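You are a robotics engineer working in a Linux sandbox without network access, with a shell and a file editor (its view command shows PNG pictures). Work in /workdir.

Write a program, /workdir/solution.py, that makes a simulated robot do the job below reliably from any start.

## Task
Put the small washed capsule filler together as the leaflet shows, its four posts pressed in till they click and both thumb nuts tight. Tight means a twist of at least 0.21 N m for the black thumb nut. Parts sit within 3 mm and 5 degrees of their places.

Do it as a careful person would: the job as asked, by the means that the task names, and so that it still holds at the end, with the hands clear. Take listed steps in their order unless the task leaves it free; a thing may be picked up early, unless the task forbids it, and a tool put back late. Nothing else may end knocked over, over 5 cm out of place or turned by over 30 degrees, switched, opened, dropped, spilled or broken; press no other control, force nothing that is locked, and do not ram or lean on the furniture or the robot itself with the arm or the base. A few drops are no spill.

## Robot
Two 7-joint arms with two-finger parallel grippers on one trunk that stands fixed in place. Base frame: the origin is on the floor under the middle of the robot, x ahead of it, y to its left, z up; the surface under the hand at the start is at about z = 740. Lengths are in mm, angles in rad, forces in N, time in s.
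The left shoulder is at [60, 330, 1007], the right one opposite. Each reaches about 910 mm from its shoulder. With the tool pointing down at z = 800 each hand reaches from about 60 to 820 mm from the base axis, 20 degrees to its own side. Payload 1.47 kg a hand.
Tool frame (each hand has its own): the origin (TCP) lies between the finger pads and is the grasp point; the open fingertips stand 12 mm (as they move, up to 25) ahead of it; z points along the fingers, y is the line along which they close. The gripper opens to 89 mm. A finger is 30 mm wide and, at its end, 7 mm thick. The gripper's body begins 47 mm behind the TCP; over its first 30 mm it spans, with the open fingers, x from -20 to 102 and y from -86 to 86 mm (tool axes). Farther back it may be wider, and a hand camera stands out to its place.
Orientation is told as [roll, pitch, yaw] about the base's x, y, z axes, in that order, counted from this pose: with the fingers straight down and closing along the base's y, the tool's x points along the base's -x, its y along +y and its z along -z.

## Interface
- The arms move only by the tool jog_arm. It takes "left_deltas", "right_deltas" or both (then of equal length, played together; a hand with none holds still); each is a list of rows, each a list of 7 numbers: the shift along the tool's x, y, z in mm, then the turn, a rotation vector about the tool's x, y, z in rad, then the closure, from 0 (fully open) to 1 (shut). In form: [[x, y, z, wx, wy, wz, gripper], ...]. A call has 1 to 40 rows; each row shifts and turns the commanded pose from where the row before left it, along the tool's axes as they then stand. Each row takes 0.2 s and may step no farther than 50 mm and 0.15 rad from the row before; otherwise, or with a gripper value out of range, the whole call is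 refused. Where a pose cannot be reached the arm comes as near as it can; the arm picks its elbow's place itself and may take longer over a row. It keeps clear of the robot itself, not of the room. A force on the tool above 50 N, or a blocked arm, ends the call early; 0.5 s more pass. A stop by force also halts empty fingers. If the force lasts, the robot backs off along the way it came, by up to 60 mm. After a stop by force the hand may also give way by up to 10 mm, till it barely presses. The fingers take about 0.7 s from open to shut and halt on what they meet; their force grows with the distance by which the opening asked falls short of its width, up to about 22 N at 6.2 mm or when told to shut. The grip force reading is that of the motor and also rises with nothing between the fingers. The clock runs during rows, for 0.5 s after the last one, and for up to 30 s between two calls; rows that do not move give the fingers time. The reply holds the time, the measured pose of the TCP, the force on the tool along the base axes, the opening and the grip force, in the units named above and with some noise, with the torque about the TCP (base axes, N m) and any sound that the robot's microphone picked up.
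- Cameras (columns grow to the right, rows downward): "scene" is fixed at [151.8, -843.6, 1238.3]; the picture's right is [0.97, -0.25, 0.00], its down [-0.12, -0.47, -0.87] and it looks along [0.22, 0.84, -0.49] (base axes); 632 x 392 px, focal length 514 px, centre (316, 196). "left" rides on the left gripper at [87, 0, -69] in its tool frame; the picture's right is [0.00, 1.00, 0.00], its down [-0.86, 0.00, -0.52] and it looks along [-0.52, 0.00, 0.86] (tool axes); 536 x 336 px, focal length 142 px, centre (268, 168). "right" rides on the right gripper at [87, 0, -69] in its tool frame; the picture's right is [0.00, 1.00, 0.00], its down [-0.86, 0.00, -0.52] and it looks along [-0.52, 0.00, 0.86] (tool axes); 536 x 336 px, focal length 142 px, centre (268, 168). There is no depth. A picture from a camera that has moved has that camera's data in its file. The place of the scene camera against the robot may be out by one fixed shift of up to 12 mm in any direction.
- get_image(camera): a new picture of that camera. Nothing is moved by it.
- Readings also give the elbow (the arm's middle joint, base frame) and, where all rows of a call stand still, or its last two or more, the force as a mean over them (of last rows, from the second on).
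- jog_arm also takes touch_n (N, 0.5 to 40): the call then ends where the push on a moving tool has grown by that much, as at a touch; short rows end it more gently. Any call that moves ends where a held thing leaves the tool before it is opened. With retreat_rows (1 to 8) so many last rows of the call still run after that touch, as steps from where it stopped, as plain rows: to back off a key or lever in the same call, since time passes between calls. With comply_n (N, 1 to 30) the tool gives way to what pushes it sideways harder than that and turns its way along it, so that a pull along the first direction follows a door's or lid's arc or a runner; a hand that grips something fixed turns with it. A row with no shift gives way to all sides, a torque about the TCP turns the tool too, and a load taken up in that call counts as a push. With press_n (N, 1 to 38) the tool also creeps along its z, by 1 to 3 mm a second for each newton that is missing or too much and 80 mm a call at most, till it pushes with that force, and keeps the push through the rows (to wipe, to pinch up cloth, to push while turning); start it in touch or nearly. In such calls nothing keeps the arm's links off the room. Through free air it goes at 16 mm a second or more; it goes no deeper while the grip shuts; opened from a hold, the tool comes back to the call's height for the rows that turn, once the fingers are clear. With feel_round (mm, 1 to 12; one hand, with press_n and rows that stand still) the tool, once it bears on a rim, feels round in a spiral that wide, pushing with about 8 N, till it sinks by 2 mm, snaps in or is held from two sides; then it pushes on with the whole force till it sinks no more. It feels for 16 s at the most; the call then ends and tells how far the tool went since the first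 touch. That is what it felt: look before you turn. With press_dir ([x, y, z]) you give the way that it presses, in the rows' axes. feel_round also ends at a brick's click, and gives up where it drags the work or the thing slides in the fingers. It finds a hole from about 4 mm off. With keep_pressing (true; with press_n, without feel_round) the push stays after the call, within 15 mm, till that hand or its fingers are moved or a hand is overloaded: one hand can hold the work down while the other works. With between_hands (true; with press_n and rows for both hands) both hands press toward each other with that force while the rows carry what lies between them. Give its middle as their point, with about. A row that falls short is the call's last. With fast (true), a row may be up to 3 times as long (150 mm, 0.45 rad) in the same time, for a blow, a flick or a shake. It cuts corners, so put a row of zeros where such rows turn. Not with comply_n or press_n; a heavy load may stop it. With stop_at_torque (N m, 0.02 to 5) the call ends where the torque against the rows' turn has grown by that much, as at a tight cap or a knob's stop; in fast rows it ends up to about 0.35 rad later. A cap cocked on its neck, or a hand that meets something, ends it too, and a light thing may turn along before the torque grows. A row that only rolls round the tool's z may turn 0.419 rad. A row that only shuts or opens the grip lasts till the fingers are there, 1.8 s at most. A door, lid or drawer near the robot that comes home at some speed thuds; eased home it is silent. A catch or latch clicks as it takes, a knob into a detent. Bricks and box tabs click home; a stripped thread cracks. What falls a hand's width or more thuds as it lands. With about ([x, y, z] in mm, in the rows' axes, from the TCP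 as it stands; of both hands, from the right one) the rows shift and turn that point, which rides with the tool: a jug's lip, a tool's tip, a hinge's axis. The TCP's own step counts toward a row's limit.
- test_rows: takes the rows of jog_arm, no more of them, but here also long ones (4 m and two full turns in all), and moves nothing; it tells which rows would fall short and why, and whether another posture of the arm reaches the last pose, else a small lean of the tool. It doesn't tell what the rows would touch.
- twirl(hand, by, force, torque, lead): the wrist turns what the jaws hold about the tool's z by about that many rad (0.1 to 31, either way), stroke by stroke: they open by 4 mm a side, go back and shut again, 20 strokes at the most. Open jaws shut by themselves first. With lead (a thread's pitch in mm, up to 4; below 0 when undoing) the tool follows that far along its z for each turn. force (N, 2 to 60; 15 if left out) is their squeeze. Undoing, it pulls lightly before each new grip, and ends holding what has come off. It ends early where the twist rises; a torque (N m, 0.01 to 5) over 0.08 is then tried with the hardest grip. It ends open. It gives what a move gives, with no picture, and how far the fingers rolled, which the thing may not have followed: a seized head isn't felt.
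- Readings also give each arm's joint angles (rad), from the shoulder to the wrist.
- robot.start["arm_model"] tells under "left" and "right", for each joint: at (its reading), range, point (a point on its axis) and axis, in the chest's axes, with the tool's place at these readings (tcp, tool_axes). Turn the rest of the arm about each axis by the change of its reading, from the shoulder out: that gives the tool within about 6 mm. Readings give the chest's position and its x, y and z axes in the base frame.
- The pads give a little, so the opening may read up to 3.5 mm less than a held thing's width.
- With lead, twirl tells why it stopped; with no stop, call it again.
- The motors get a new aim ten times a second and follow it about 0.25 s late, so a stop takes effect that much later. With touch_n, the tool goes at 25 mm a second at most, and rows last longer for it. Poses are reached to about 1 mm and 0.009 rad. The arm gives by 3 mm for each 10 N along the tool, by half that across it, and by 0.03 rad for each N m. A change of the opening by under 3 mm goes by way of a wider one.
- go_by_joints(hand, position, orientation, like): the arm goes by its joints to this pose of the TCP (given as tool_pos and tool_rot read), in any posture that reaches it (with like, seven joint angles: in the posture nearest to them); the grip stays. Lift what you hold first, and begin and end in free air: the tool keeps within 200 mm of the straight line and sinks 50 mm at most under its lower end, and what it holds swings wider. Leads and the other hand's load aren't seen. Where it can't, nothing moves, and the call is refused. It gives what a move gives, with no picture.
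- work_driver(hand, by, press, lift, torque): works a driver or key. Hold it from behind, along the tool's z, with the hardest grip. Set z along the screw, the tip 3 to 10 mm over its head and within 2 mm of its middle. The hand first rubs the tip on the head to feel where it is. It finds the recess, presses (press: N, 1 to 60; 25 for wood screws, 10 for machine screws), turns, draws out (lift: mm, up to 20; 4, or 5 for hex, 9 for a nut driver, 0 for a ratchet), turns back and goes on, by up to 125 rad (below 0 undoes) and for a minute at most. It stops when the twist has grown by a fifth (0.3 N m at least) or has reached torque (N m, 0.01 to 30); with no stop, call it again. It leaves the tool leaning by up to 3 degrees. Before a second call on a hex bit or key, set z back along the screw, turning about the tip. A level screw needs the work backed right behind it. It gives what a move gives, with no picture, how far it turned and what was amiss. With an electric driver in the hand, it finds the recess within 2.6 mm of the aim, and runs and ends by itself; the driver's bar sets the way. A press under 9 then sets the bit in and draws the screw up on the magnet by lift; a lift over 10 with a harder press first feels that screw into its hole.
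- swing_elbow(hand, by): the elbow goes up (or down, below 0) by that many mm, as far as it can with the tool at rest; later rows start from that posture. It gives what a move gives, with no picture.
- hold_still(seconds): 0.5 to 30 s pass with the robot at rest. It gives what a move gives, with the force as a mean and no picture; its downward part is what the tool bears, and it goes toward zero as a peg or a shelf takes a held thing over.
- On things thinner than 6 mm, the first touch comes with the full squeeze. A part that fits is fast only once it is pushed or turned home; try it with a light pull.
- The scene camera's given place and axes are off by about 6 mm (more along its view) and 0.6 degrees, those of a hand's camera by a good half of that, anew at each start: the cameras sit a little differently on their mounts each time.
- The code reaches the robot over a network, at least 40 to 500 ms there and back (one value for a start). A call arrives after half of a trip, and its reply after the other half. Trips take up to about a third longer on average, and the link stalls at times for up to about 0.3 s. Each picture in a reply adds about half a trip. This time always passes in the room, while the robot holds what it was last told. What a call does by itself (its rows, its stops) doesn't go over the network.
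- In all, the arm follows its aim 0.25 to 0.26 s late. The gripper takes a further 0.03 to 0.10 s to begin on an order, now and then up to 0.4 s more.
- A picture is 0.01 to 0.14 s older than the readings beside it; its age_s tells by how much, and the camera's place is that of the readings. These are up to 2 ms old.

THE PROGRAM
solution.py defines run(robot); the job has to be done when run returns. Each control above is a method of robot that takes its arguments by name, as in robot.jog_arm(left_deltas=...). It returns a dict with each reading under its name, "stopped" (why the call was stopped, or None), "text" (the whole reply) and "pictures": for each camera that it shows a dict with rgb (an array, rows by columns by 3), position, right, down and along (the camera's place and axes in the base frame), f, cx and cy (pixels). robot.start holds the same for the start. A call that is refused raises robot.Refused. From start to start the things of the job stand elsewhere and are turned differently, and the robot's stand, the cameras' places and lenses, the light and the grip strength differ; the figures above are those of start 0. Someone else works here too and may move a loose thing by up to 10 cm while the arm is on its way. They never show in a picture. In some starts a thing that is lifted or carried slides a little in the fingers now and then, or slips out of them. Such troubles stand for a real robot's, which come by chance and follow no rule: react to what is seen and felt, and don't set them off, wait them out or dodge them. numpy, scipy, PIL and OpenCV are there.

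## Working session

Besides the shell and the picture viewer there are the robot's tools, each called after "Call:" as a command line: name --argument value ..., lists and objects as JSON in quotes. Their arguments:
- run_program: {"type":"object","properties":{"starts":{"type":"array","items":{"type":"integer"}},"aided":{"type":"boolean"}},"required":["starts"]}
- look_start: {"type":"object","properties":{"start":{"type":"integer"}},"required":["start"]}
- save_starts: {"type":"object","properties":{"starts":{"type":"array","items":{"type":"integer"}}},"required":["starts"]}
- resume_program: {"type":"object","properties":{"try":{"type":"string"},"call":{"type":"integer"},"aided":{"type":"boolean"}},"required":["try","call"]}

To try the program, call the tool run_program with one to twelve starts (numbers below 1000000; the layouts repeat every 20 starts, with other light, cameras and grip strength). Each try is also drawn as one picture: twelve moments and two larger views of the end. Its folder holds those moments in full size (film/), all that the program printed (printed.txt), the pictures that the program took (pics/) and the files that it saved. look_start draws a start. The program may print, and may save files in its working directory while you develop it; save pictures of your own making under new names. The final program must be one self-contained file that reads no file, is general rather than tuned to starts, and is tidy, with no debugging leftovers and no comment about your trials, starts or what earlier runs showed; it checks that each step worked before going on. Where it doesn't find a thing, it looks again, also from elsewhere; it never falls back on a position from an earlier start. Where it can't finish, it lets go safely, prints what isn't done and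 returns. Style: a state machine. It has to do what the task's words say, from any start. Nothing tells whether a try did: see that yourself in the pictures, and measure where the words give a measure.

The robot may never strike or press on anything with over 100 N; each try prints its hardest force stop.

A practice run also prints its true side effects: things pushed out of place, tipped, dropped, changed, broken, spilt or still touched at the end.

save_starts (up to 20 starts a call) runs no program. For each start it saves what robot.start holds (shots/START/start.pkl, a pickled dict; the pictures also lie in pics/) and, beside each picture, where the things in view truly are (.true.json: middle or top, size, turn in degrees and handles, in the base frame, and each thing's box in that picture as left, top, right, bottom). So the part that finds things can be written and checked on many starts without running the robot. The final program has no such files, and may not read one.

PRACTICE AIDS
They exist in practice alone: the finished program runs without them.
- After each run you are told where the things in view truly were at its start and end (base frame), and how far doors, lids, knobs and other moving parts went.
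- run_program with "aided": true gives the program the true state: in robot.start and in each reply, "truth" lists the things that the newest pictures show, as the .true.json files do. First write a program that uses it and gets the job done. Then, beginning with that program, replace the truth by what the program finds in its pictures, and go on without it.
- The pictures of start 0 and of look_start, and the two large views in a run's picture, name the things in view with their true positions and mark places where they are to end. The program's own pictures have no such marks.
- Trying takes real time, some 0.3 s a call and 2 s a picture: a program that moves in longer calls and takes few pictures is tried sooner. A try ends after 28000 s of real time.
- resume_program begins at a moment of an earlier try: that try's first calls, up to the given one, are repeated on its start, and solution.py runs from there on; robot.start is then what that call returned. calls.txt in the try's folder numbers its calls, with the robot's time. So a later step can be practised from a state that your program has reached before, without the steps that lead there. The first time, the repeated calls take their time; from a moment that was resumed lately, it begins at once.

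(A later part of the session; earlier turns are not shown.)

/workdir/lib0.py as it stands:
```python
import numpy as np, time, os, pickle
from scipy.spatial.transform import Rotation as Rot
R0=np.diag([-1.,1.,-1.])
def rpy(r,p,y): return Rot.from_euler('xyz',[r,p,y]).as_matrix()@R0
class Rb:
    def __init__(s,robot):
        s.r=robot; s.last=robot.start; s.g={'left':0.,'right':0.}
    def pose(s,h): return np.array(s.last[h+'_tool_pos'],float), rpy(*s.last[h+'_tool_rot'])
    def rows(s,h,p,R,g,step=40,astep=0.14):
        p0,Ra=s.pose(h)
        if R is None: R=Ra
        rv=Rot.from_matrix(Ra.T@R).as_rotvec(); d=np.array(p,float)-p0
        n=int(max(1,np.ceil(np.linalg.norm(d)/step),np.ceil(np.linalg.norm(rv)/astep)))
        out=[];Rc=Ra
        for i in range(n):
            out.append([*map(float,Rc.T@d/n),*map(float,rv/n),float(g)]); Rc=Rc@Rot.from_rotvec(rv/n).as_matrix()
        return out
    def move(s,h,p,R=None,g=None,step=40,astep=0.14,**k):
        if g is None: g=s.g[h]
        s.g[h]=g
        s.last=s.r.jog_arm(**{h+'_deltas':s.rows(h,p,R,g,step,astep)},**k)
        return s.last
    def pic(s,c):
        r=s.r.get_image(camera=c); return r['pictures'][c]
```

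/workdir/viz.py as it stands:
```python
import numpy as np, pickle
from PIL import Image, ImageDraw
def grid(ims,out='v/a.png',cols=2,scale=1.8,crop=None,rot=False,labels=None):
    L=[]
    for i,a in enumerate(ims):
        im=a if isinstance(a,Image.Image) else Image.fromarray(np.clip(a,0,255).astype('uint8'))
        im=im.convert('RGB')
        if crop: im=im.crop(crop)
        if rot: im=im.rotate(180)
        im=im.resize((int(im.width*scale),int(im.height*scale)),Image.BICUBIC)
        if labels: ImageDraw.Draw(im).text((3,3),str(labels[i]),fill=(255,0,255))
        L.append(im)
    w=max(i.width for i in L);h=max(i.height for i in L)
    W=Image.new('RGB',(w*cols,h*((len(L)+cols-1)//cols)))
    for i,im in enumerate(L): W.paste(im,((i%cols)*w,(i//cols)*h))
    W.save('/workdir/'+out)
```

View /workdir/v/a.png

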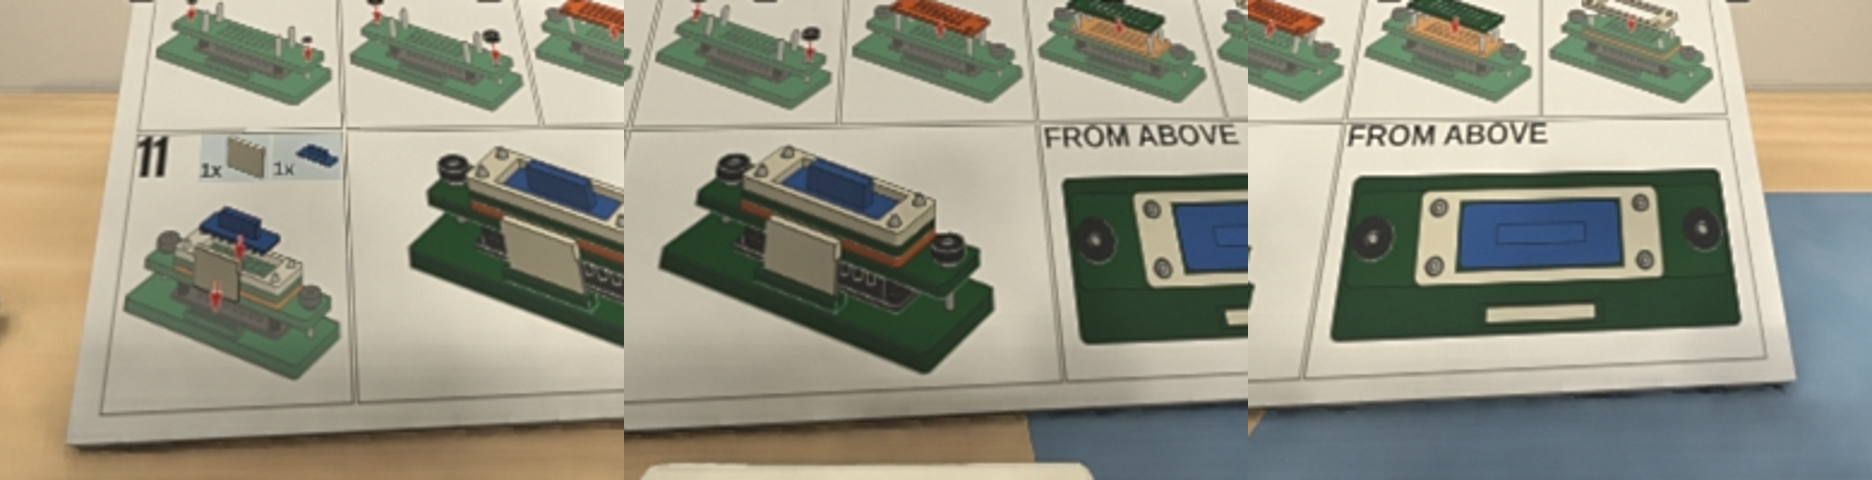

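View /workdir/v/b.png

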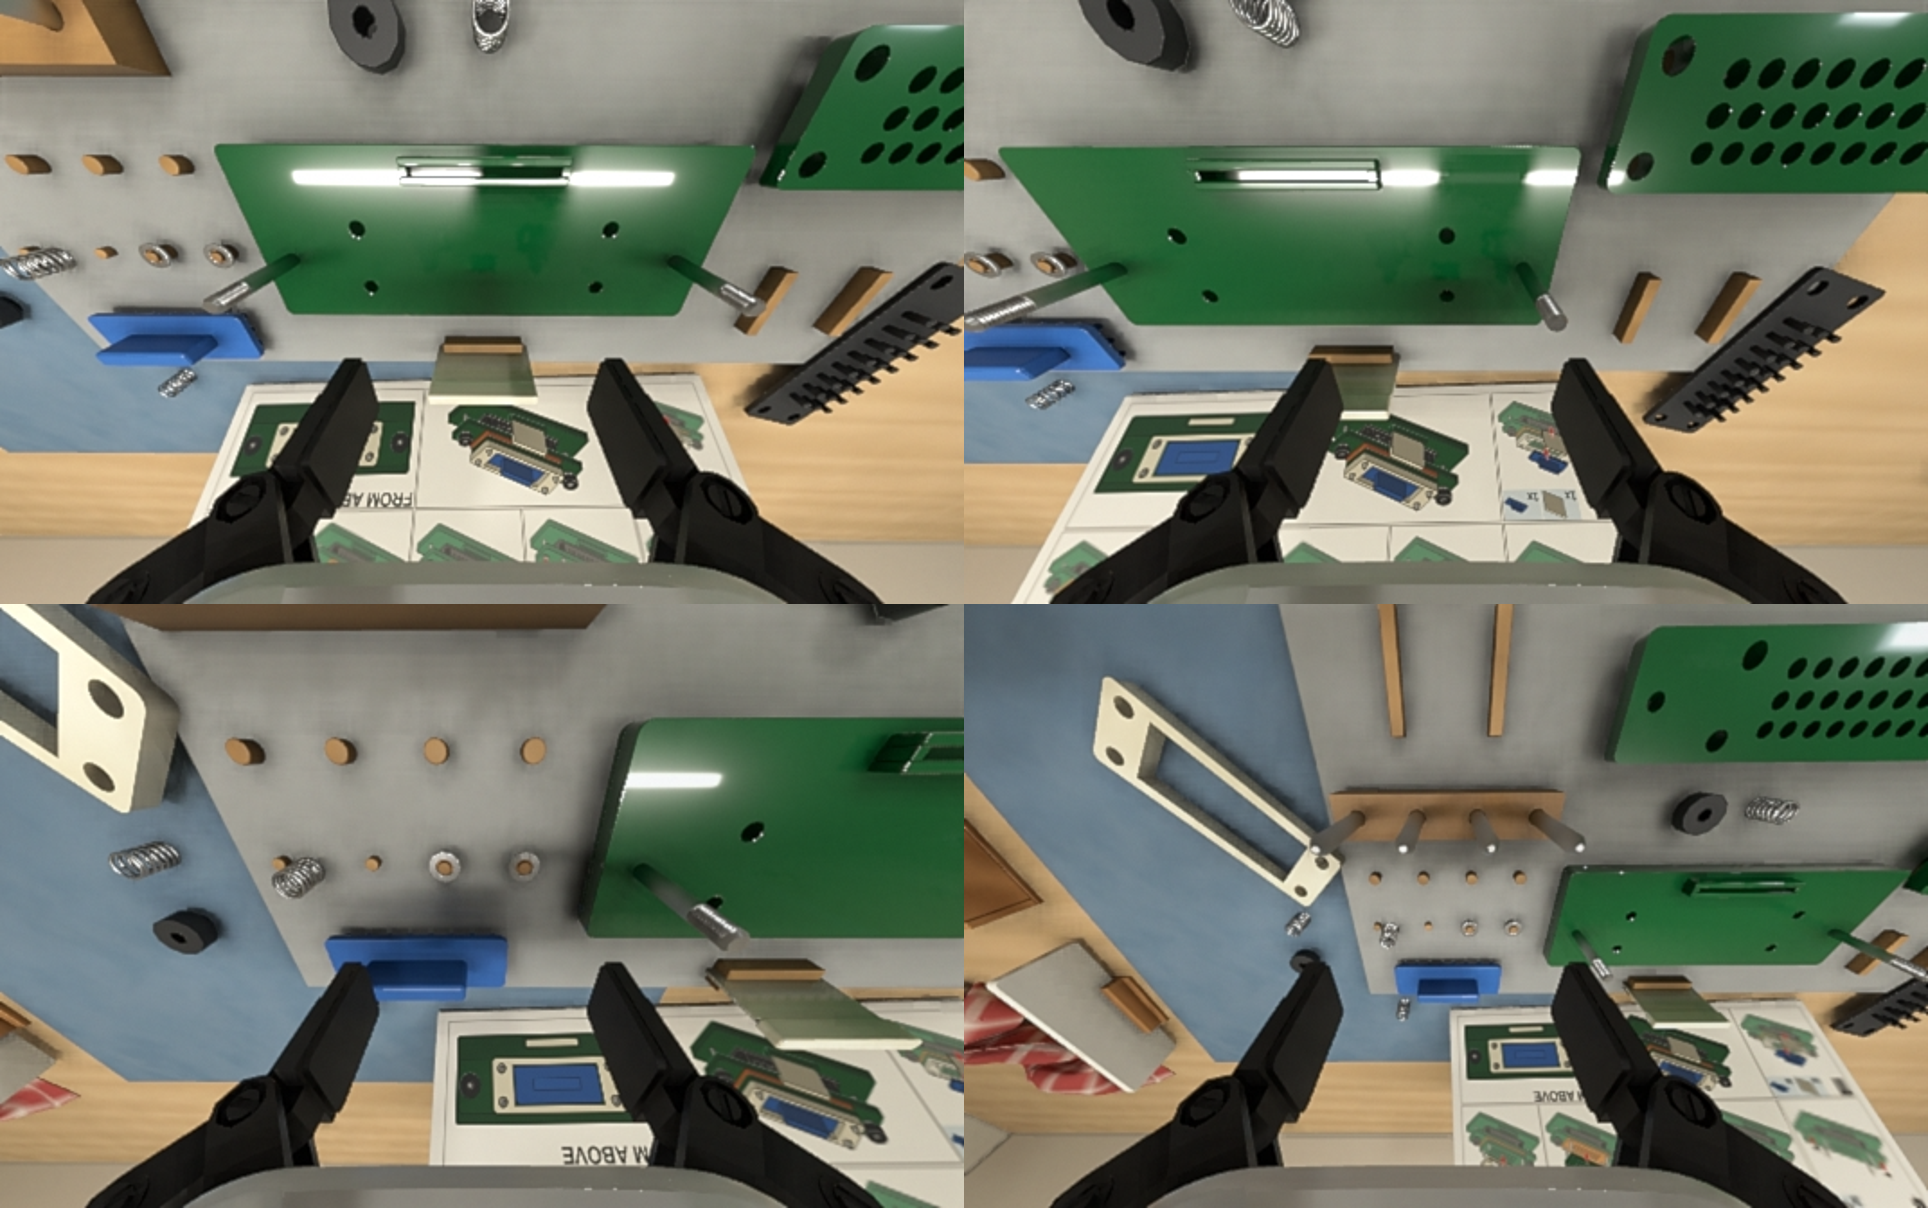

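```bash
cd /workdir; python -c "
from viz import *
P=pickle.load(open('runs/003_start0/P.pkl','rb'))
grid([P[k]['rgb'] for k in ['long','mid','ej','tamp','g0.8','g1.0']],'v/b.png',cols=2,scale=1.6)
"
```

```text
(no output)
```

View /workdir/v/b.png

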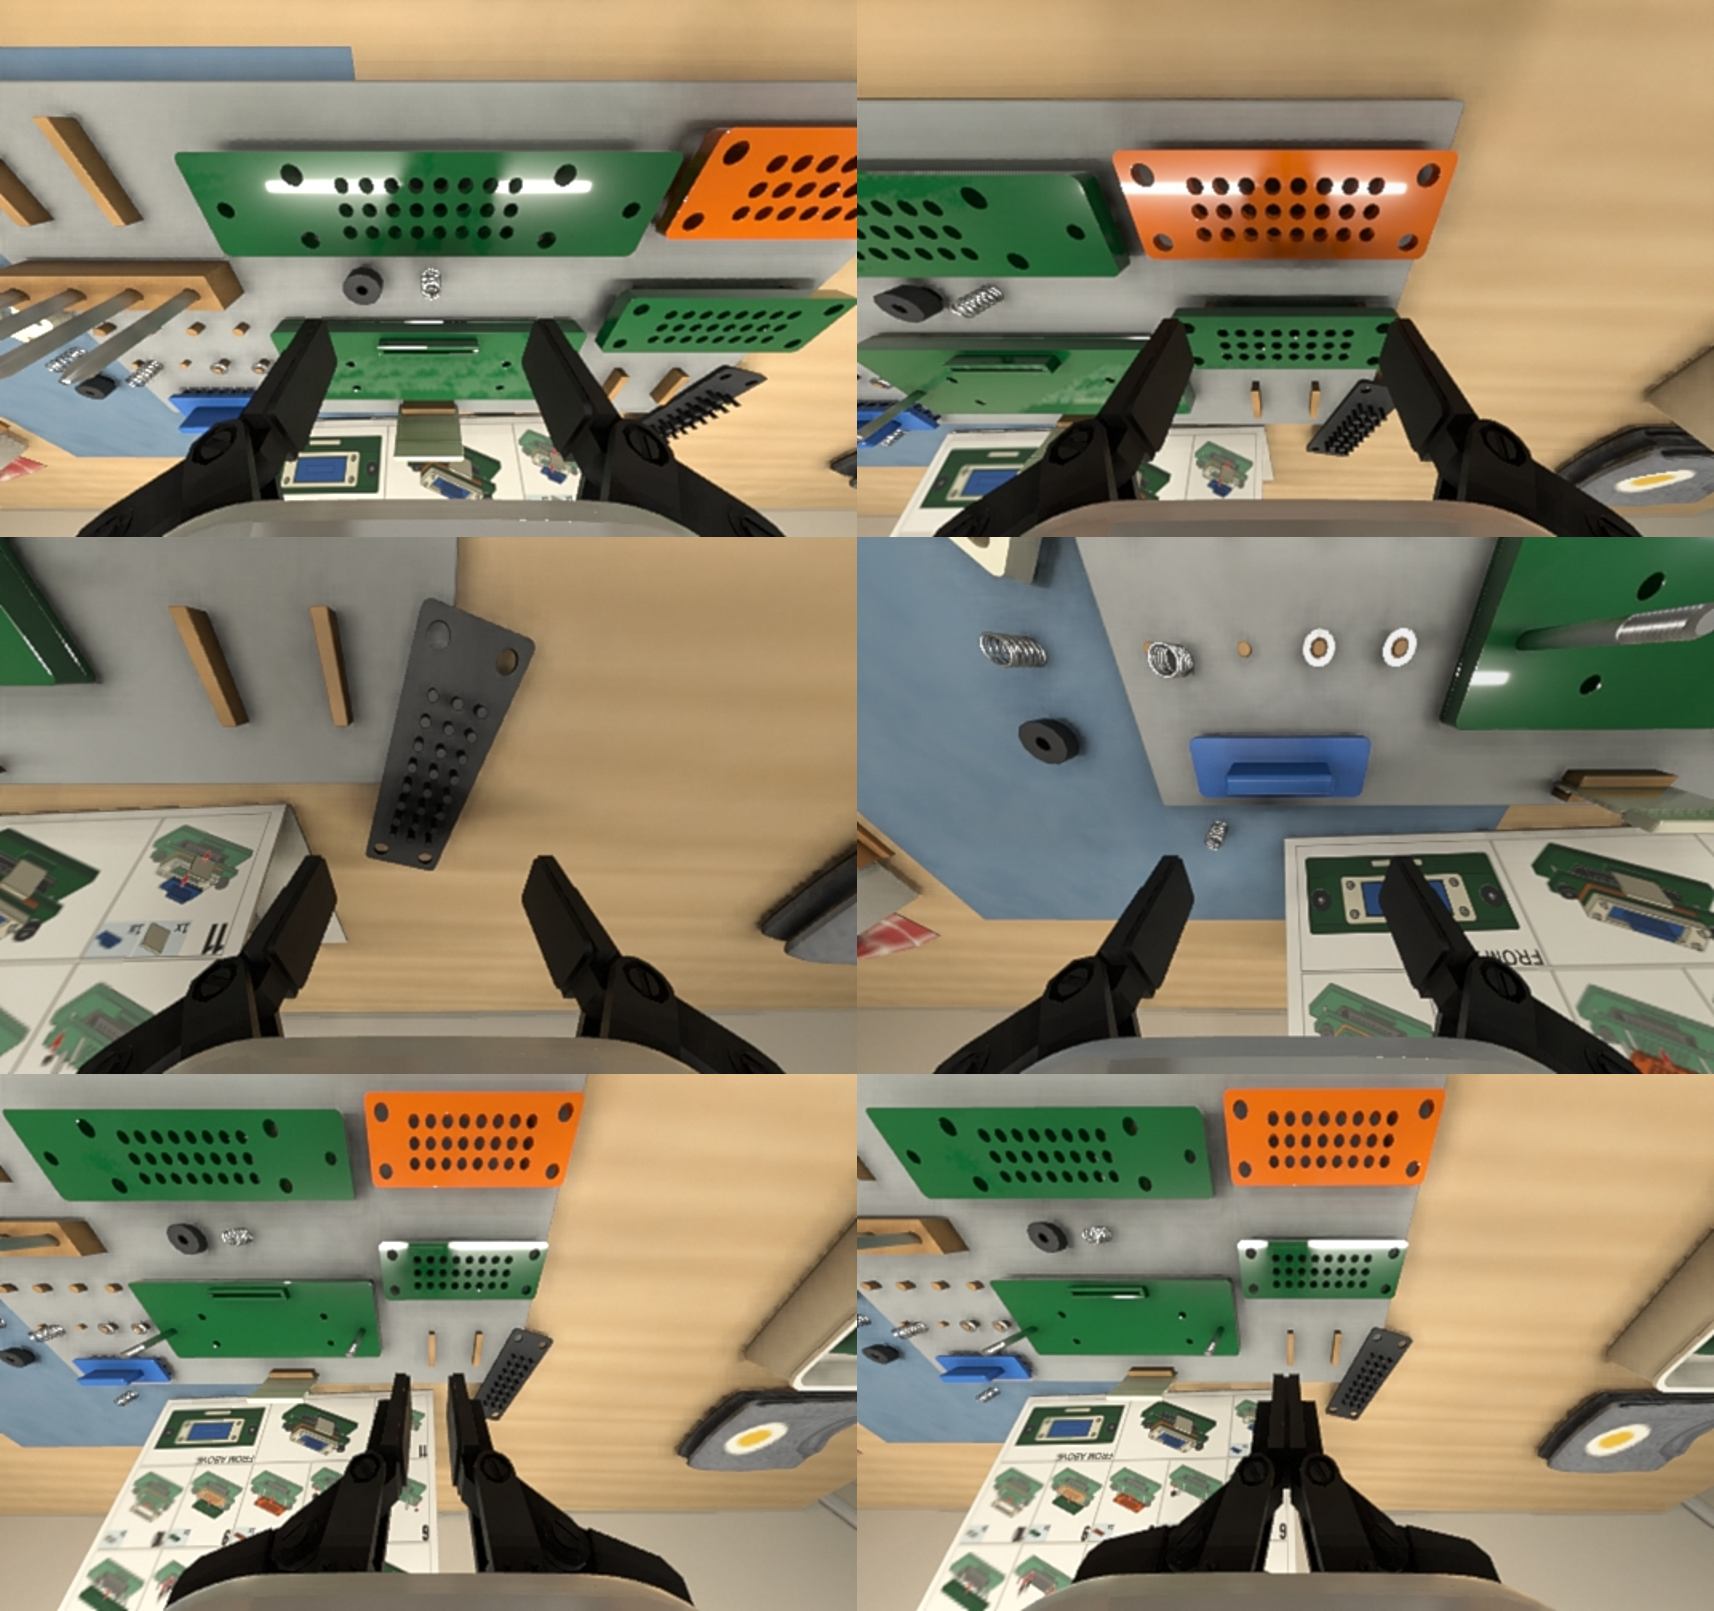

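```bash
cd /workdir; cat > solution.py <<'E'
import sys; sys.path.insert(0,'/workdir')
from lib0 import *
def run(robot):
    b=Rb(robot); rng=np.random.default_rng(0); L=[]
    b.move('left',[330,400,1080],rpy(0,0,0))
    b.move('right',[440,-50,900],rpy(0,0,0))
    def call(rows,tag):
        r=robot.jog_arm(right_deltas=rows); b.last=r
        L.append((tag,rows,r['right_tool_pos'],r['right_tool_rot'],r['right_joint angles'],r['right_force'],r['time']))
    for i in range(6): call([[0,0,0,0,0,0,0]],'zero')
    for s in (0.2,0.5,2,10,40):
        for i in range(6):
            d=rng.normal(size=3); d*=s/np.linalg.norm(d)
            call([[*d,0,0,0,0]],s); call([[*-d,0,0,0,0]],s)
    for i in range(15): call([[0.2,0,0,0,0,0,0]],'x')
    for i in range(15): call([[-0.2,0,0,0,0,0,0]],'-x')
    for i in range(15): call([[0,0.2,0,0,0,0,0]],'y')
    for i in range(15): call([[0,0,2,0,0,0,0]],'z')
    pickle.dump(L,open('L.pkl','wb'))
E
```

```text
(no output)
```

Call:
run_program --starts '[0]'

```text
start 0: the program ran to its end; ended at 117 s after 128 calls; force stops 0; side effects: none; picture: runs/004_start0/film.png
truly, at the start (base frame, mm): coil spring middle [447.0, -358.0, 750.0], turned -159.0 degrees; coil spring middle [452.0, -269.0, 762.0], turned 39.0 degrees; coil spring middle [574.0, -269.0, 750.0], turned -166.0 degrees; coil spring middle [344.0, 12.0, 762.0], turned -73.0 degrees; ejector plate middle [537.0, 313.0, 760.0], turned -17.0 degrees; long hole plate middle [285.0, 10.0, 770.0], turned -90.0 degrees; small middle plate middle [275.0, 235.0, 768.0], turned -90.0 degrees; small capping plate middle [377.0, 235.0, 769.0], turned -90.0 degrees; small guard frame middle [344.0, -374.0, 752.0], turned -135.0 degrees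; steel washer middle [447.0, -155.0, 761.0], turned -90.0 degrees; steel washer middle [447.0, -195.0, 761.0], turned -90.0 degrees; small blue tamper middle [510.0, -215.0, 770.0], turned -90.0 degrees; white scraper card middle [525.0, 10.0, 779.0], turned -90.0 degrees; guide post middle [345.0, -155.0, 795.0], turned -90.0 degrees; guide post middle [345.0, -195.0, 795.0], turned -90.0 degrees; guide post middle [345.0, -235.0, 795.0], turned -90.0 degrees
truly, at the end (base frame, mm): coil spring middle [447.0, -358.0, 750.0], turned -159.0 degrees; coil spring middle [452.0, -269.0, 762.0], turned 39.0 degrees; coil spring middle [574.0, -269.0, 750.0], turned -166.0 degrees; coil spring middle [344.0, 12.0, 762.0], turned -73.0 degrees; ejector plate middle [537.0, 313.0, 760.0], turned -17.0 degrees; long hole plate middle [285.0, 10.0, 770.0], turned -90.0 degrees; small middle plate middle [275.0, 235.0, 768.0], turned -90.0 degrees; small capping plate middle [377.0, 235.0, 769.0], turned -90.0 degrees; small guard frame middle [344.0, -374.0, 752.0], turned -135.0 degrees; steel washer middle [447.0, -155.0, 761.0], turned -90.0 degrees; steel washer middle [447.0, -195.0, 761.0], turned -90.0 degrees; small blue tamper middle [510.0, -215.0, 770.0], turned -90.0 degrees; white scraper card middle [525.0, 10.0, 779.0], turned -90.0 degrees; guide post middle [345.0, -155.0, 795.0], turned -90.0 degrees; guide post middle [345.0, -195.0, 795.0], turned -90.0 degrees; guide post middle [345.0, -235.0, 795.0], turned -90.0 degrees
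```

```bash
cd /workdir; python - <<'E'
from lib0 import *
import glob
L=pickle.load(open(sorted(glob.glob('runs/*/L.pkl'))[-1],'rb'))
c=np.array(L[0][2]);prev=c.copy();R=rpy(*L[0][3])
for i,(tag,rows,p,rot,q,f,t) in enumerate(L):
    d=R@np.array(rows[0][:3]); c=c+d; p=np.array(p)
    if i%2==0 or i>66 and i<100 or tag in(10,40): print(tag,'cum',np.round(p-c,1),'step',np.round(p-prev-d,1),rot,f)
    prev=p
E
```

```text
zero cum [0. 0. 0.] step [0. 0. 0.] [0.0, 0.0, 0.0] [0.7, 0.0, -0.1]
zero cum [0.  0.  0.1] step [0. 0. 0.] [0.0, 0.0, 0.0] [0.3, 0.1, 0.0]
zero cum [0.  0.  0.1] step [0. 0. 0.] [0.0, 0.0, 0.0] [-0.9, 0.0, 0.9]
0.2 cum [0.1 0.2 1. ] step [0.1 0.2 0.9] [0.0, 0.0, 0.0] [0.1, 0.4, 0.0]
0.2 cum [-1.3 -0.4  0.9] step [-1.3 -0.6  0.1] [0.0, 0.0, 0.0] [-0.3, -0.2, 0.1]
0.2 cum [-1.1 -0.6  1.6] step [ 0.2 -0.1  0.7] [0.0, 0.0, 0.0] [0.2, -0.2, 1.3]
0.2 cum [-1.6 -0.4  0.7] step [-0.4  0.1 -1. ] [0.0, 0.0, 0.002] [0.0, 0.6, -0.1]
0.2 cum [-1.5 -0.6  0.7] step [-0.2  0.  -0.1] [0.0, 0.0, 0.0] [0.9, -0.7, -0.8]
0.2 cum [-1.5 -0.5  1.6] step [-0.2  0.  -0.2] [0.0, 0.0, 0.0] [-0.4, -0.1, -0.3]
0.5 cum [-2.  -1.1  1.9] step [-0.7 -0.6  0.1] [0.0, 0.0, 0.0] [0.1, 0.1, -0.3]
0.5 cum [-1.8 -0.4  2. ] step [0.4 0.2 0. ] [0.0, 0.0, 0.0] [0.8, -0.2, -0.7]
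0.5 cum [-0.9 -0.7  2.5] step [ 0.3 -0.1 -0.4] [0.0, 0.0, 0.0] [0.9, -0.2, -0.1]
0.5 cum [-0.7 -0.6  3. ] step [-0.2  0.4  1.4] [0.0, 0.0, 0.0] [-0.9, 0.5, -0.3]
0.5 cum [-0.8 -0.7  2.8] step [-0.5  0.1 -0.1] [0.0, 0.0, 0.0] [0.1, -0.6, 0.5]
0.5 cum [-0.9 -0.7  1.9] step [-0.7  0.1  0.1] [0.0, 0.0, 0.0] [0.5, 0.1, 0.1]
2 cum [-0.6 -0.7  2.3] step [-0.3 -0.   0.5] [0.0, 0.0, 0.002] [0.6, 0.2, -0.1]
2 cum [-0.9 -0.5  2.4] step [-0.3 -0.2 -0.5] [0.0, 0.0, 0.0] [0.3, -0.2, 0.2]
2 cum [-1.3 -1.2  2.6] step [-0.6 -0.3  0.1] [0.0, 0.0, 0.002] [0.0, 0.1, 0.3]
2 cum [-1.  -1.2  2.9] step [-0.2 -0.7  0.6] [0.0, 0.0, 0.0] [-0.2, 0.2, 0.3]
2 cum [-0.  -0.4  2.9] step [1.2 0.4 0.4] [0.0, 0.0, 0.0] [0.3, 0.1, -0.1]
2 cum [-1.6 -0.8  1.3] step [-0.8 -0.5 -1.3] [0.0, 0.0, 0.0] [-0.3, -0.5, 0.0]
10 cum [-1.  -0.9  1.8] step [ 0.5 -0.8  0.6] [0.0, 0.0, 0.0] [0.8, -0.2, -0.2]
10 cum [-1.6 -0.9  0.9] step [-0.6 -0.  -0.9] [0.0, 0.0, 0.0] [0.1, -0.6, 0.1]
10 cum [-1.4 -0.5  0.8] step [ 0.2  0.4 -0.1] [0.0, 0.0, 0.002] [1.1, -0.2, 0.1]
10 cum [-1.4 -1.5  2.6] step [ 0.  -1.   1.8] [0.0, 0.0, 0.0] [-0.2, 0.0, 1.4]
10 cum [-1.  -1.1  1.8] step [ 0.4  0.4 -0.8] [0.0, 0.0, 0.002] [-0.3, -0.2, -0.1]
10 cum [-0.7 -0.1  1.8] step [ 0.3  1.  -0. ] [0.0, 0.0, 0.0] [-0.5, -0.1, 0.3]
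10 cum [-1.2 -0.4  1.2] step [-0.5 -0.3 -0.6] [0.0, 0.0, 0.0] [-0.6, 0.7, 0.5]
10 cum [-0.5 -0.5  1.3] step [ 0.7 -0.1  0.1] [0.0, 0.0, 0.002] [-0.6, 0.0, -0.3]
10 cum [ 0.2 -1.1  0.9] step [ 0.7 -0.6 -0.4] [0.0, 0.0, 0.0] [-0.1, -0.8, 0.3]
10 cum [-0.7  0.2  0.5] step [-0.9  1.3 -0.4] [0.0, 0.0, 0.002] [-0.2, 0.1, -0.4]
10 cum [0.9 0.4 0.7] step [1.6 0.2 0.2] [0.0, 0.0, 0.0] [-0.3, -0.1, -0.1]
10 cum [-0.5  0.2  1.5] step [-1.4 -0.2  0.8] [0.0, 0.0, 0.0] [1.2, -0.7, -0.3]
40 cum [-1.7 -0.5  3.2] step [-1.2 -0.7  1.7] [0.0, -0.002, 0.002] [0.4, -0.5, 0.4]
40 cum [-1.1 -0.3  3.5] step [0.6 0.2 0.3] [0.002, 0.0, 0.0] [-0.2, 0.3, -0.2]
40 cum [-1.2  1.3  2.1] step [-0.1  1.6 -1.4] [-0.002, 0.003, 0.002] [-0.6, 0.6, -0.4]
40 cum [-0.1 -0.6  1. ] step [ 1.1 -1.9 -1.1] [0.0, -0.002, 0.0] [-0.4, -0.4, 0.7]
40 cum [-0.3 -2.6  0.8] step [-0.2 -2.  -0.2] [0.0, 0.0, 0.0] [0.4, -0.1, -0.5]
40 cum [-2.1 -2.9  0.5] step [-1.8 -0.3 -0.3] [0.002, 0.0, 0.004] [-0.7, 0.0, 0.2]
40 cum [-1.9 -3.6 -2.2] step [ 0.2 -0.7 -2.7] [0.0, 0.0, 0.0] [0.5, 0.0, -0.4]
40 cum [ 0.8 -3.7  1.9] step [ 2.7 -0.1  4.1] [-0.002, 0.0, 0.0] [-0.6, -0.1, -0.5]
40 cum [-0.9 -2.8  1.3] step [-1.7  0.9 -0.6] [-0.002, 0.004, 0.0] [0.0, 0.0, -0.7]
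40 cum [-3.7 -1.   1.3] step [-2.8  1.8 -0. ] [0.001, -0.002, 0.003] [-1.1, 0.7, -0.1]
40 cum [-3.2 -0.7  1.7] step [0.5 0.3 0.4] [0.0, 0.0, 0.0] [0.4, 0.0, 0.7]
40 cum [-3.5 -1.2  1.6] step [-0.3 -0.5 -0.1] [0.0, 0.0, 0.0] [0.4, -0.3, 0.9]
x cum [-2.6 -0.2  2.9] step [0.9 1.  1.3] [0.0, 0.0, 0.0] [0.7, -0.8, -0.2]
x cum [-2.3 -0.1  2.4] step [ 0.3  0.1 -0.5] [0.0, 0.0, 0.0] [-0.1, -0.2, 0.1]
x cum [-2.1 -0.1  2.4] step [0.2 0.  0. ] [0.0, 0.0, 0.0] [0.6, 0.2, -0.3]
x cum [-2.3 -1.5  1.1] step [-0.2 -1.4 -1.3] [0.0, 0.0, 0.0] [1.2, -0.3, -0.1]
x cum [-1.6  0.   1.3] step [0.7 1.5 0.2] [0.0, 0.0, 0.002] [0.4, -0.5, -0.4]
x cum [-1.4 -0.1  1.3] step [ 0.2 -0.1  0. ] [0.0, 0.0, 0.0] [0.4, 0.4, 0.0]
x cum [-1.2 -0.1  1.3] step [0.2 0.  0. ] [0.0, 0.0, 0.0] [0.1, -1.1, -0.5]
x cum [-1.1 -1.6  2.5] step [ 0.1 -1.5  1.2] [0.0, 0.0, 0.0] [0.5, -0.5, 0.5]
x cum [-0.9  0.   2.2] step [ 0.2  1.6 -0.3] [0.0, 0.0, 0.002] [1.1, 0.0, 0.1]
x cum [-0.7 -0.2  2.2] step [ 0.2 -0.2  0. ] [0.0, 0.0, 0.0] [0.4, 0.4, -0.5]
x cum [-1.6 -0.1  2.1] step [-0.9  0.1 -0.1] [0.0, 0.0, 0.0] [0.3, 0.2, -0.5]
x cum [-1.3  0.   2.2] step [0.3 0.1 0.1] [0.0, 0.0, 0.0] [0.5, -0.3, -0.4]
x cum [-0.3 -1.3  2.2] step [ 1.  -1.3  0. ] [0.0, 0.0, 0.0] [-0.7, 0.6, 0.0]
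x cum [-0.  -0.1  2.3] step [0.3 1.2 0.1] [0.0, 0.0, 0.002] [-0.5, -0.6, -0.1]
x cum [-0.6  0.   2.4] step [-0.6  0.1  0.1] [0.0, 0.0, 0.0] [0.4, 0.3, 0.5]
-x cum [-1.1 -1.4  2. ] step [-0.5 -1.4 -0.4] [0.0, 0.0, 0.0] [0.3, -0.1, 0.6]
-x cum [-1.3 -1.2  2.1] step [-0.2  0.2  0.1] [0.0, 0.0, 0.0] [0.4, -0.2, 0.9]
-x cum [-0.6 -1.   1.9] step [ 0.7  0.2 -0.2] [0.0, 0.0, 0.002] [-0.4, 0.0, -0.1]
-x cum [-0.8 -1.1  1.9] step [-0.2 -0.1  0. ] [0.0, 0.0, 0.0] [0.7, -0.4, -0.5]
-x cum [-1.  -1.1  1.9] step [-0.2  0.   0. ] [0.0, 0.0, 0.0] [-0.6, 0.6, 0.5]
-x cum [-1.2 -1.2  1.2] step [-0.2 -0.1 -0.7] [0.0, 0.0, 0.0] [0.7, 0.6, -0.4]
-x cum [-0.  -0.4  2. ] step [1.2 0.8 0.8] [0.0, 0.0, 0.0] [-0.2, 0.2, -0.2]
-x cum [-1.1 -0.2  2. ] step [-1.1  0.2  0. ] [0.0, 0.0, 0.002] [0.2, -0.3, 0.2]
-x cum [-0.6 -0.6  2.3] step [ 0.5 -0.4  0.3] [0.0, 0.0, 0.0] [-0.4, -0.4, -0.1]
-x cum [-0.8 -0.5  2.3] step [-0.2  0.1  0. ] [0.0, 0.0, 0.0] [0.2, -0.3, -0.2]
-x cum [-1.  -0.5  2.3] step [-0.2  0.   0. ] [0.0, 0.0, 0.0] [0.6, 0.3, -0.3]
-x cum [ 0.  -0.8  2.2] step [ 1.  -0.3 -0.1] [0.0, 0.0, 0.0] [0.2, 0.4, 0.2]
-x cum [-0.3 -0.5  2.2] step [-0.3  0.3  0. ] [0.0, 0.0, 0.0] [0.3, 0.5, -0.2]
-x cum [-0.5 -0.5  2.2] step [-0.2  0.   0. ] [0.0, 0.0, 0.0] [-0.6, -0.2, -0.3]
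-x cum [-0.7 -0.5  2.2] step [-0.2  0.   0. ] [0.0, 0.0, 0.0] [0.5, -0.7, 0.3]
y cum [-0.7 -0.7  2.2] step [ 0.  -0.2  0. ] [0.0, 0.0, 0.0] [-0.1, -0.3, 0.7]
y cum [-1.6  0.6  3.3] step [-0.9  1.3  1.1] [0.0, 0.0, 0.002] [0.3, 0.5, -0.4]
y cum [-0.7 -0.2  1.6] step [ 0.9 -0.8 -1.7] [0.0, 0.0, 0.0] [0.3, 0.1, -0.1]
y cum [-0.8 -0.3  1.7] step [-0.1 -0.1  0.1] [0.0, 0.0, 0.0] [-0.4, -0.1, -0.6]
y cum [-1.9 -0.3  2.6] step [-1.1  0.   0.9] [0.0, 0.0, 0.002] [0.6, 0.5, -0.3]
y cum [-0.8 -0.   2.6] step [-0.1 -0.1  0.1] [0.0, 0.0, 0.0] [0.1, 0.5, -0.2]
y cum [-0.8 -0.4  2.6] step [ 0.  -0.2  0. ] [0.0, 0.0, 0.0] [-0.3, -0.9, 0.2]
y cum [-0.8 -0.8  2.6] step [ 0.  -0.2  0. ] [0.0, 0.0, 0.0] [-0.2, 0.1, 0.2]
y cum [-0.8 -0.1  2.3] step [ 0.  -0.1  0. ] [0.0, 0.0, 0.0] [-0.1, 0.0, 0.3]
y cum [-0.8 -0.5  2.3] step [ 0.1 -0.2  0. ] [0.0, 0.0, 0.0] [-1.0, -0.1, 0.5]
z cum [ 0.2 -0.6  2.1] step [ 0.  -0.1 -0.1] [0.0, 0.0, 0.0] [-0.4, -0.1, 0.7]
z cum [-0.3 -0.4  2.2] step [ 0.  -0.3  0.7] [0.0, 0.0, 0.0] [-0.4, 0.1, -0.2]
z cum [-1.5 -0.8  3.1] step [-1.1  0.5  1.1] [0.0, 0.0, 0.0] [0.4, -0.4, 0.0]
z cum [-1.3 -0.8  2.5] step [-0.1  0.   0.9] [0.0, 0.0, 0.0] [0.0, -0.2, -0.5]
z cum [-1.  -1.1  2.4] step [ 0.3 -0.4  0.3] [0.0, 0.0, 0.0] [0.1, 0.8, 0.5]
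z cum [ 0.1 -0.8  3.4] step [ 1.1 -0.1  0.5] [0.0, 0.0, 0.0] [0.6, -0.3, 0.2]
z cum [0.3 0.4 3.4] step [0.5 1.5 0.5] [0.0, 0.0, 0.002] [0.0, -0.2, 1.1]
```

```bash
cd /workdir; ls . runs
```

```text
.:
__pycache__
lib0.py
pics
runs
shots
solution.py
start0
v
viz.py

runs:
002_start0
003_start0
004_start0
```

```bash
cd /workdir; cat > solution.py <<'E'
import sys; sys.path.insert(0,'/workdir')
from lib0 import *
def run(robot):
    b=Rb(robot); P=[]; L=[]
    def shot(h,tag):
        p=b.pic(h); p['tool']=b.pose(h); p['hand']=h; p['tag']=tag; p['q']=b.last[h+'_joint angles']; P.append(p)
    def look(h,at,yaw,dist,pitch=0,roll=0,tag=''):
        R=Rot.from_euler('z',yaw).as_matrix()@rpy(roll,pitch,0)
        d=R@np.array([-0.25,0,0.968])
        cam=np.array(at,float)-d*dist
        p=cam-R@np.array([87,0,-69.])
        if p[2]<875: p=p+(-d)*(875-p[2])/(-d[2])
        b.move(h,p,R); b.last=robot.hold_still(seconds=0.5); shot(h,tag)
        e=np.linalg.norm(b.pose(h)[0]-p)
        if e>8: print('short',h,tag,yaw,e)
    b.move('right',[330,-500,1050],rpy(0,0,0))
    for h,s in (('left',1),('right',-1)):
        for at,tag in (([285,10,776],'long'),([430,10,768],'base')):
            for yaw,pitch,roll in ((0,0,0),(0,0.3,0),(0.8,0,0.3),(1.57,0,0),(1.57,0.3,-0.3),(2.3,0,0),(3.0,0,0),(1.57,-0.2,0),(0.5,-0.3,0)):
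                look(h,at,s*yaw,150,pitch,roll*s,tag)
        if h=='left':
            for at,tag in (([275,235,772],'mid'),([377,235,774],'cap'),([537,313,757],'ej')):
                for yaw in (0,1.57,0.8): look(h,at,yaw,150,0,0,tag)
            b.move('left',[330,450,1050],rpy(0,0,0))
        else:
            for at,tag in (([344,-374,752],'frame'),([510,-215,770],'tamper'),([345,-215,800],'posts')):
                for yaw in (-0.2,-1.57,-2.4,-1.0): look(h,at,yaw,150,0,0,tag)
    b.move('right',[440,-100,950],rpy(0,0,-0.3))
    for n in (1,4,10):
        E=[]
        for i in range(16):
            p0,R=b.pose('right'); d=np.array([0,0,40.*(-1)**i])
            b.last=robot.jog_arm(right_deltas=[[*(d/n),0,0,0,0]]*n); E.append(b.pose('right')[0]-p0-R@d)
        print(n,np.round(np.std(E,0),2),np.round(np.std(np.array(E)[1:]+np.array(E)[:-1],0),2),np.round(np.sum(E,0),1))
    pickle.dump(P,open('P.pkl','wb'))
E
```

```text
(no output)
```

Call:
run_program --starts '[0]'

```text
start 0: the program ran to its end; ended at 290 s after 222 calls; force stops 0; side effects: none; picture: runs/005_start0/film.png
truly, at the start (base frame, mm): coil spring middle [447.0, -358.0, 750.0], turned -159.0 degrees; coil spring middle [452.0, -269.0, 762.0], turned 39.0 degrees; coil spring middle [574.0, -269.0, 750.0], turned -166.0 degrees; coil spring middle [344.0, 12.0, 762.0], turned -73.0 degrees; ejector plate middle [537.0, 313.0, 760.0], turned -17.0 degrees; long hole plate middle [285.0, 10.0, 770.0], turned -90.0 degrees; small middle plate middle [275.0, 235.0, 768.0], turned -90.0 degrees; small capping plate middle [377.0, 235.0, 769.0], turned -90.0 degrees; small guard frame middle [344.0, -374.0, 752.0], turned -135.0 degrees; steel washer middle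 [447.0, -155.0, 761.0], turned -90.0 degrees; steel washer middle [447.0, -195.0, 761.0], turned -90.0 degrees; small blue tamper middle [510.0, -215.0, 770.0], turned -90.0 degrees; white scraper card middle [525.0, 10.0, 779.0], turned -90.0 degrees; guide post middle [345.0, -155.0, 795.0], turned -90.0 degrees; guide post middle [345.0, -195.0, 795.0], turned -90.0 degrees; guide post middle [345.0, -235.0, 795.0], turned -90.0 degrees
truly, at the end (base frame, mm): coil spring middle [447.0, -358.0, 750.0], turned -159.0 degrees; coil spring middle [452.0, -269.0, 762.0], turned 39.0 degrees; coil spring middle [574.0, -269.0, 750.0], turned -166.0 degrees; coil spring middle [344.0, 12.0, 762.0], turned -73.0 degrees; ejector plate middle [537.0, 313.0, 760.0], turned -17.0 degrees; long hole plate middle [285.0, 10.0, 770.0], turned -90.0 degrees; small middle plate middle [275.0, 235.0, 768.0], turned -90.0 degrees; small capping plate middle [377.0, 235.0, 769.0], turned -90.0 degrees; small guard frame middle [344.0, -374.0, 752.0], turned -135.0 degrees; steel washer middle [447.0, -155.0, 761.0], turned -90.0 degrees; steel washer middle [447.0, -195.0, 761.0], turned -90.0 degrees; small blue tamper middle [510.0, -215.0, 770.0], turned -90.0 degrees; white scraper card middle [525.0, 10.0, 779.0], turned -90.0 degrees; guide post middle [345.0, -155.0, 795.0], turned -90.0 degrees; guide post middle [345.0, -195.0, 795.0], turned -90.0 degrees; guide post middle [345.0, -235.0, 795.0], turned -90.0 degrees
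short right long -2.3 9.325614794873745
1 [1.25 1.2  1.55] [1.88 1.81 1.49] [ 1.7 -0.9 -0.3]
4 [1.12 0.75 0.85] [1.   0.79 0.83] [-2.2  0.6  0.1]
10 [0.79 0.41 0.84] [0.73 0.49 0.77] [-0.7 -0.4  1.7]
```

```bash
cd /workdir; cat >> viz.py <<'E'
import cv2
def proj(p,X):
    d=np.asarray(X,float)-p['position']; z=d@p['along']
    return np.stack([p['cx']+p['f']*(d@p['right'])/z-0.5,p['cy']+p['f']*(d@p['down'])/z-0.5],-1)
def ortho(p,c,half,z,res=0.25):
    xs=c[0]+np.arange(half[0],-half[0],-res); ys=c[1]+np.arange(half[1],-half[1],-res)
    X,Y=np.meshgrid(xs,ys,indexing='ij'); uv=proj(p,np.stack([X,Y,np.full_like(X,z)],-1)).astype('float32')
    return cv2.remap(p['rgb'],uv[...,0],uv[...,1],cv2.INTER_CUBIC)
E
python - <<'E'
from viz import *
P=pickle.load(open('runs/005_start0/P.pkl','rb'))
print([(i,p['tag']) for i,p in enumerate(P) if i==0 or P[i-1]['tag']!=p['tag']])
grid([ortho(P[i],(285,10),(40,140),776,1/3) for i in (0,3,6)]+[ortho(P[i],(430,10),(70,140),768,1/3) for i in (9,12,15)],cols=3,scale=0.75)
E
```

```text
[(0, 'long'), (9, 'base'), (18, 'mid'), (21, 'cap'), (24, 'ej'), (27, 'long'), (36, 'base'), (45, 'frame'), (49, 'tamper'), (53, 'posts')]
```

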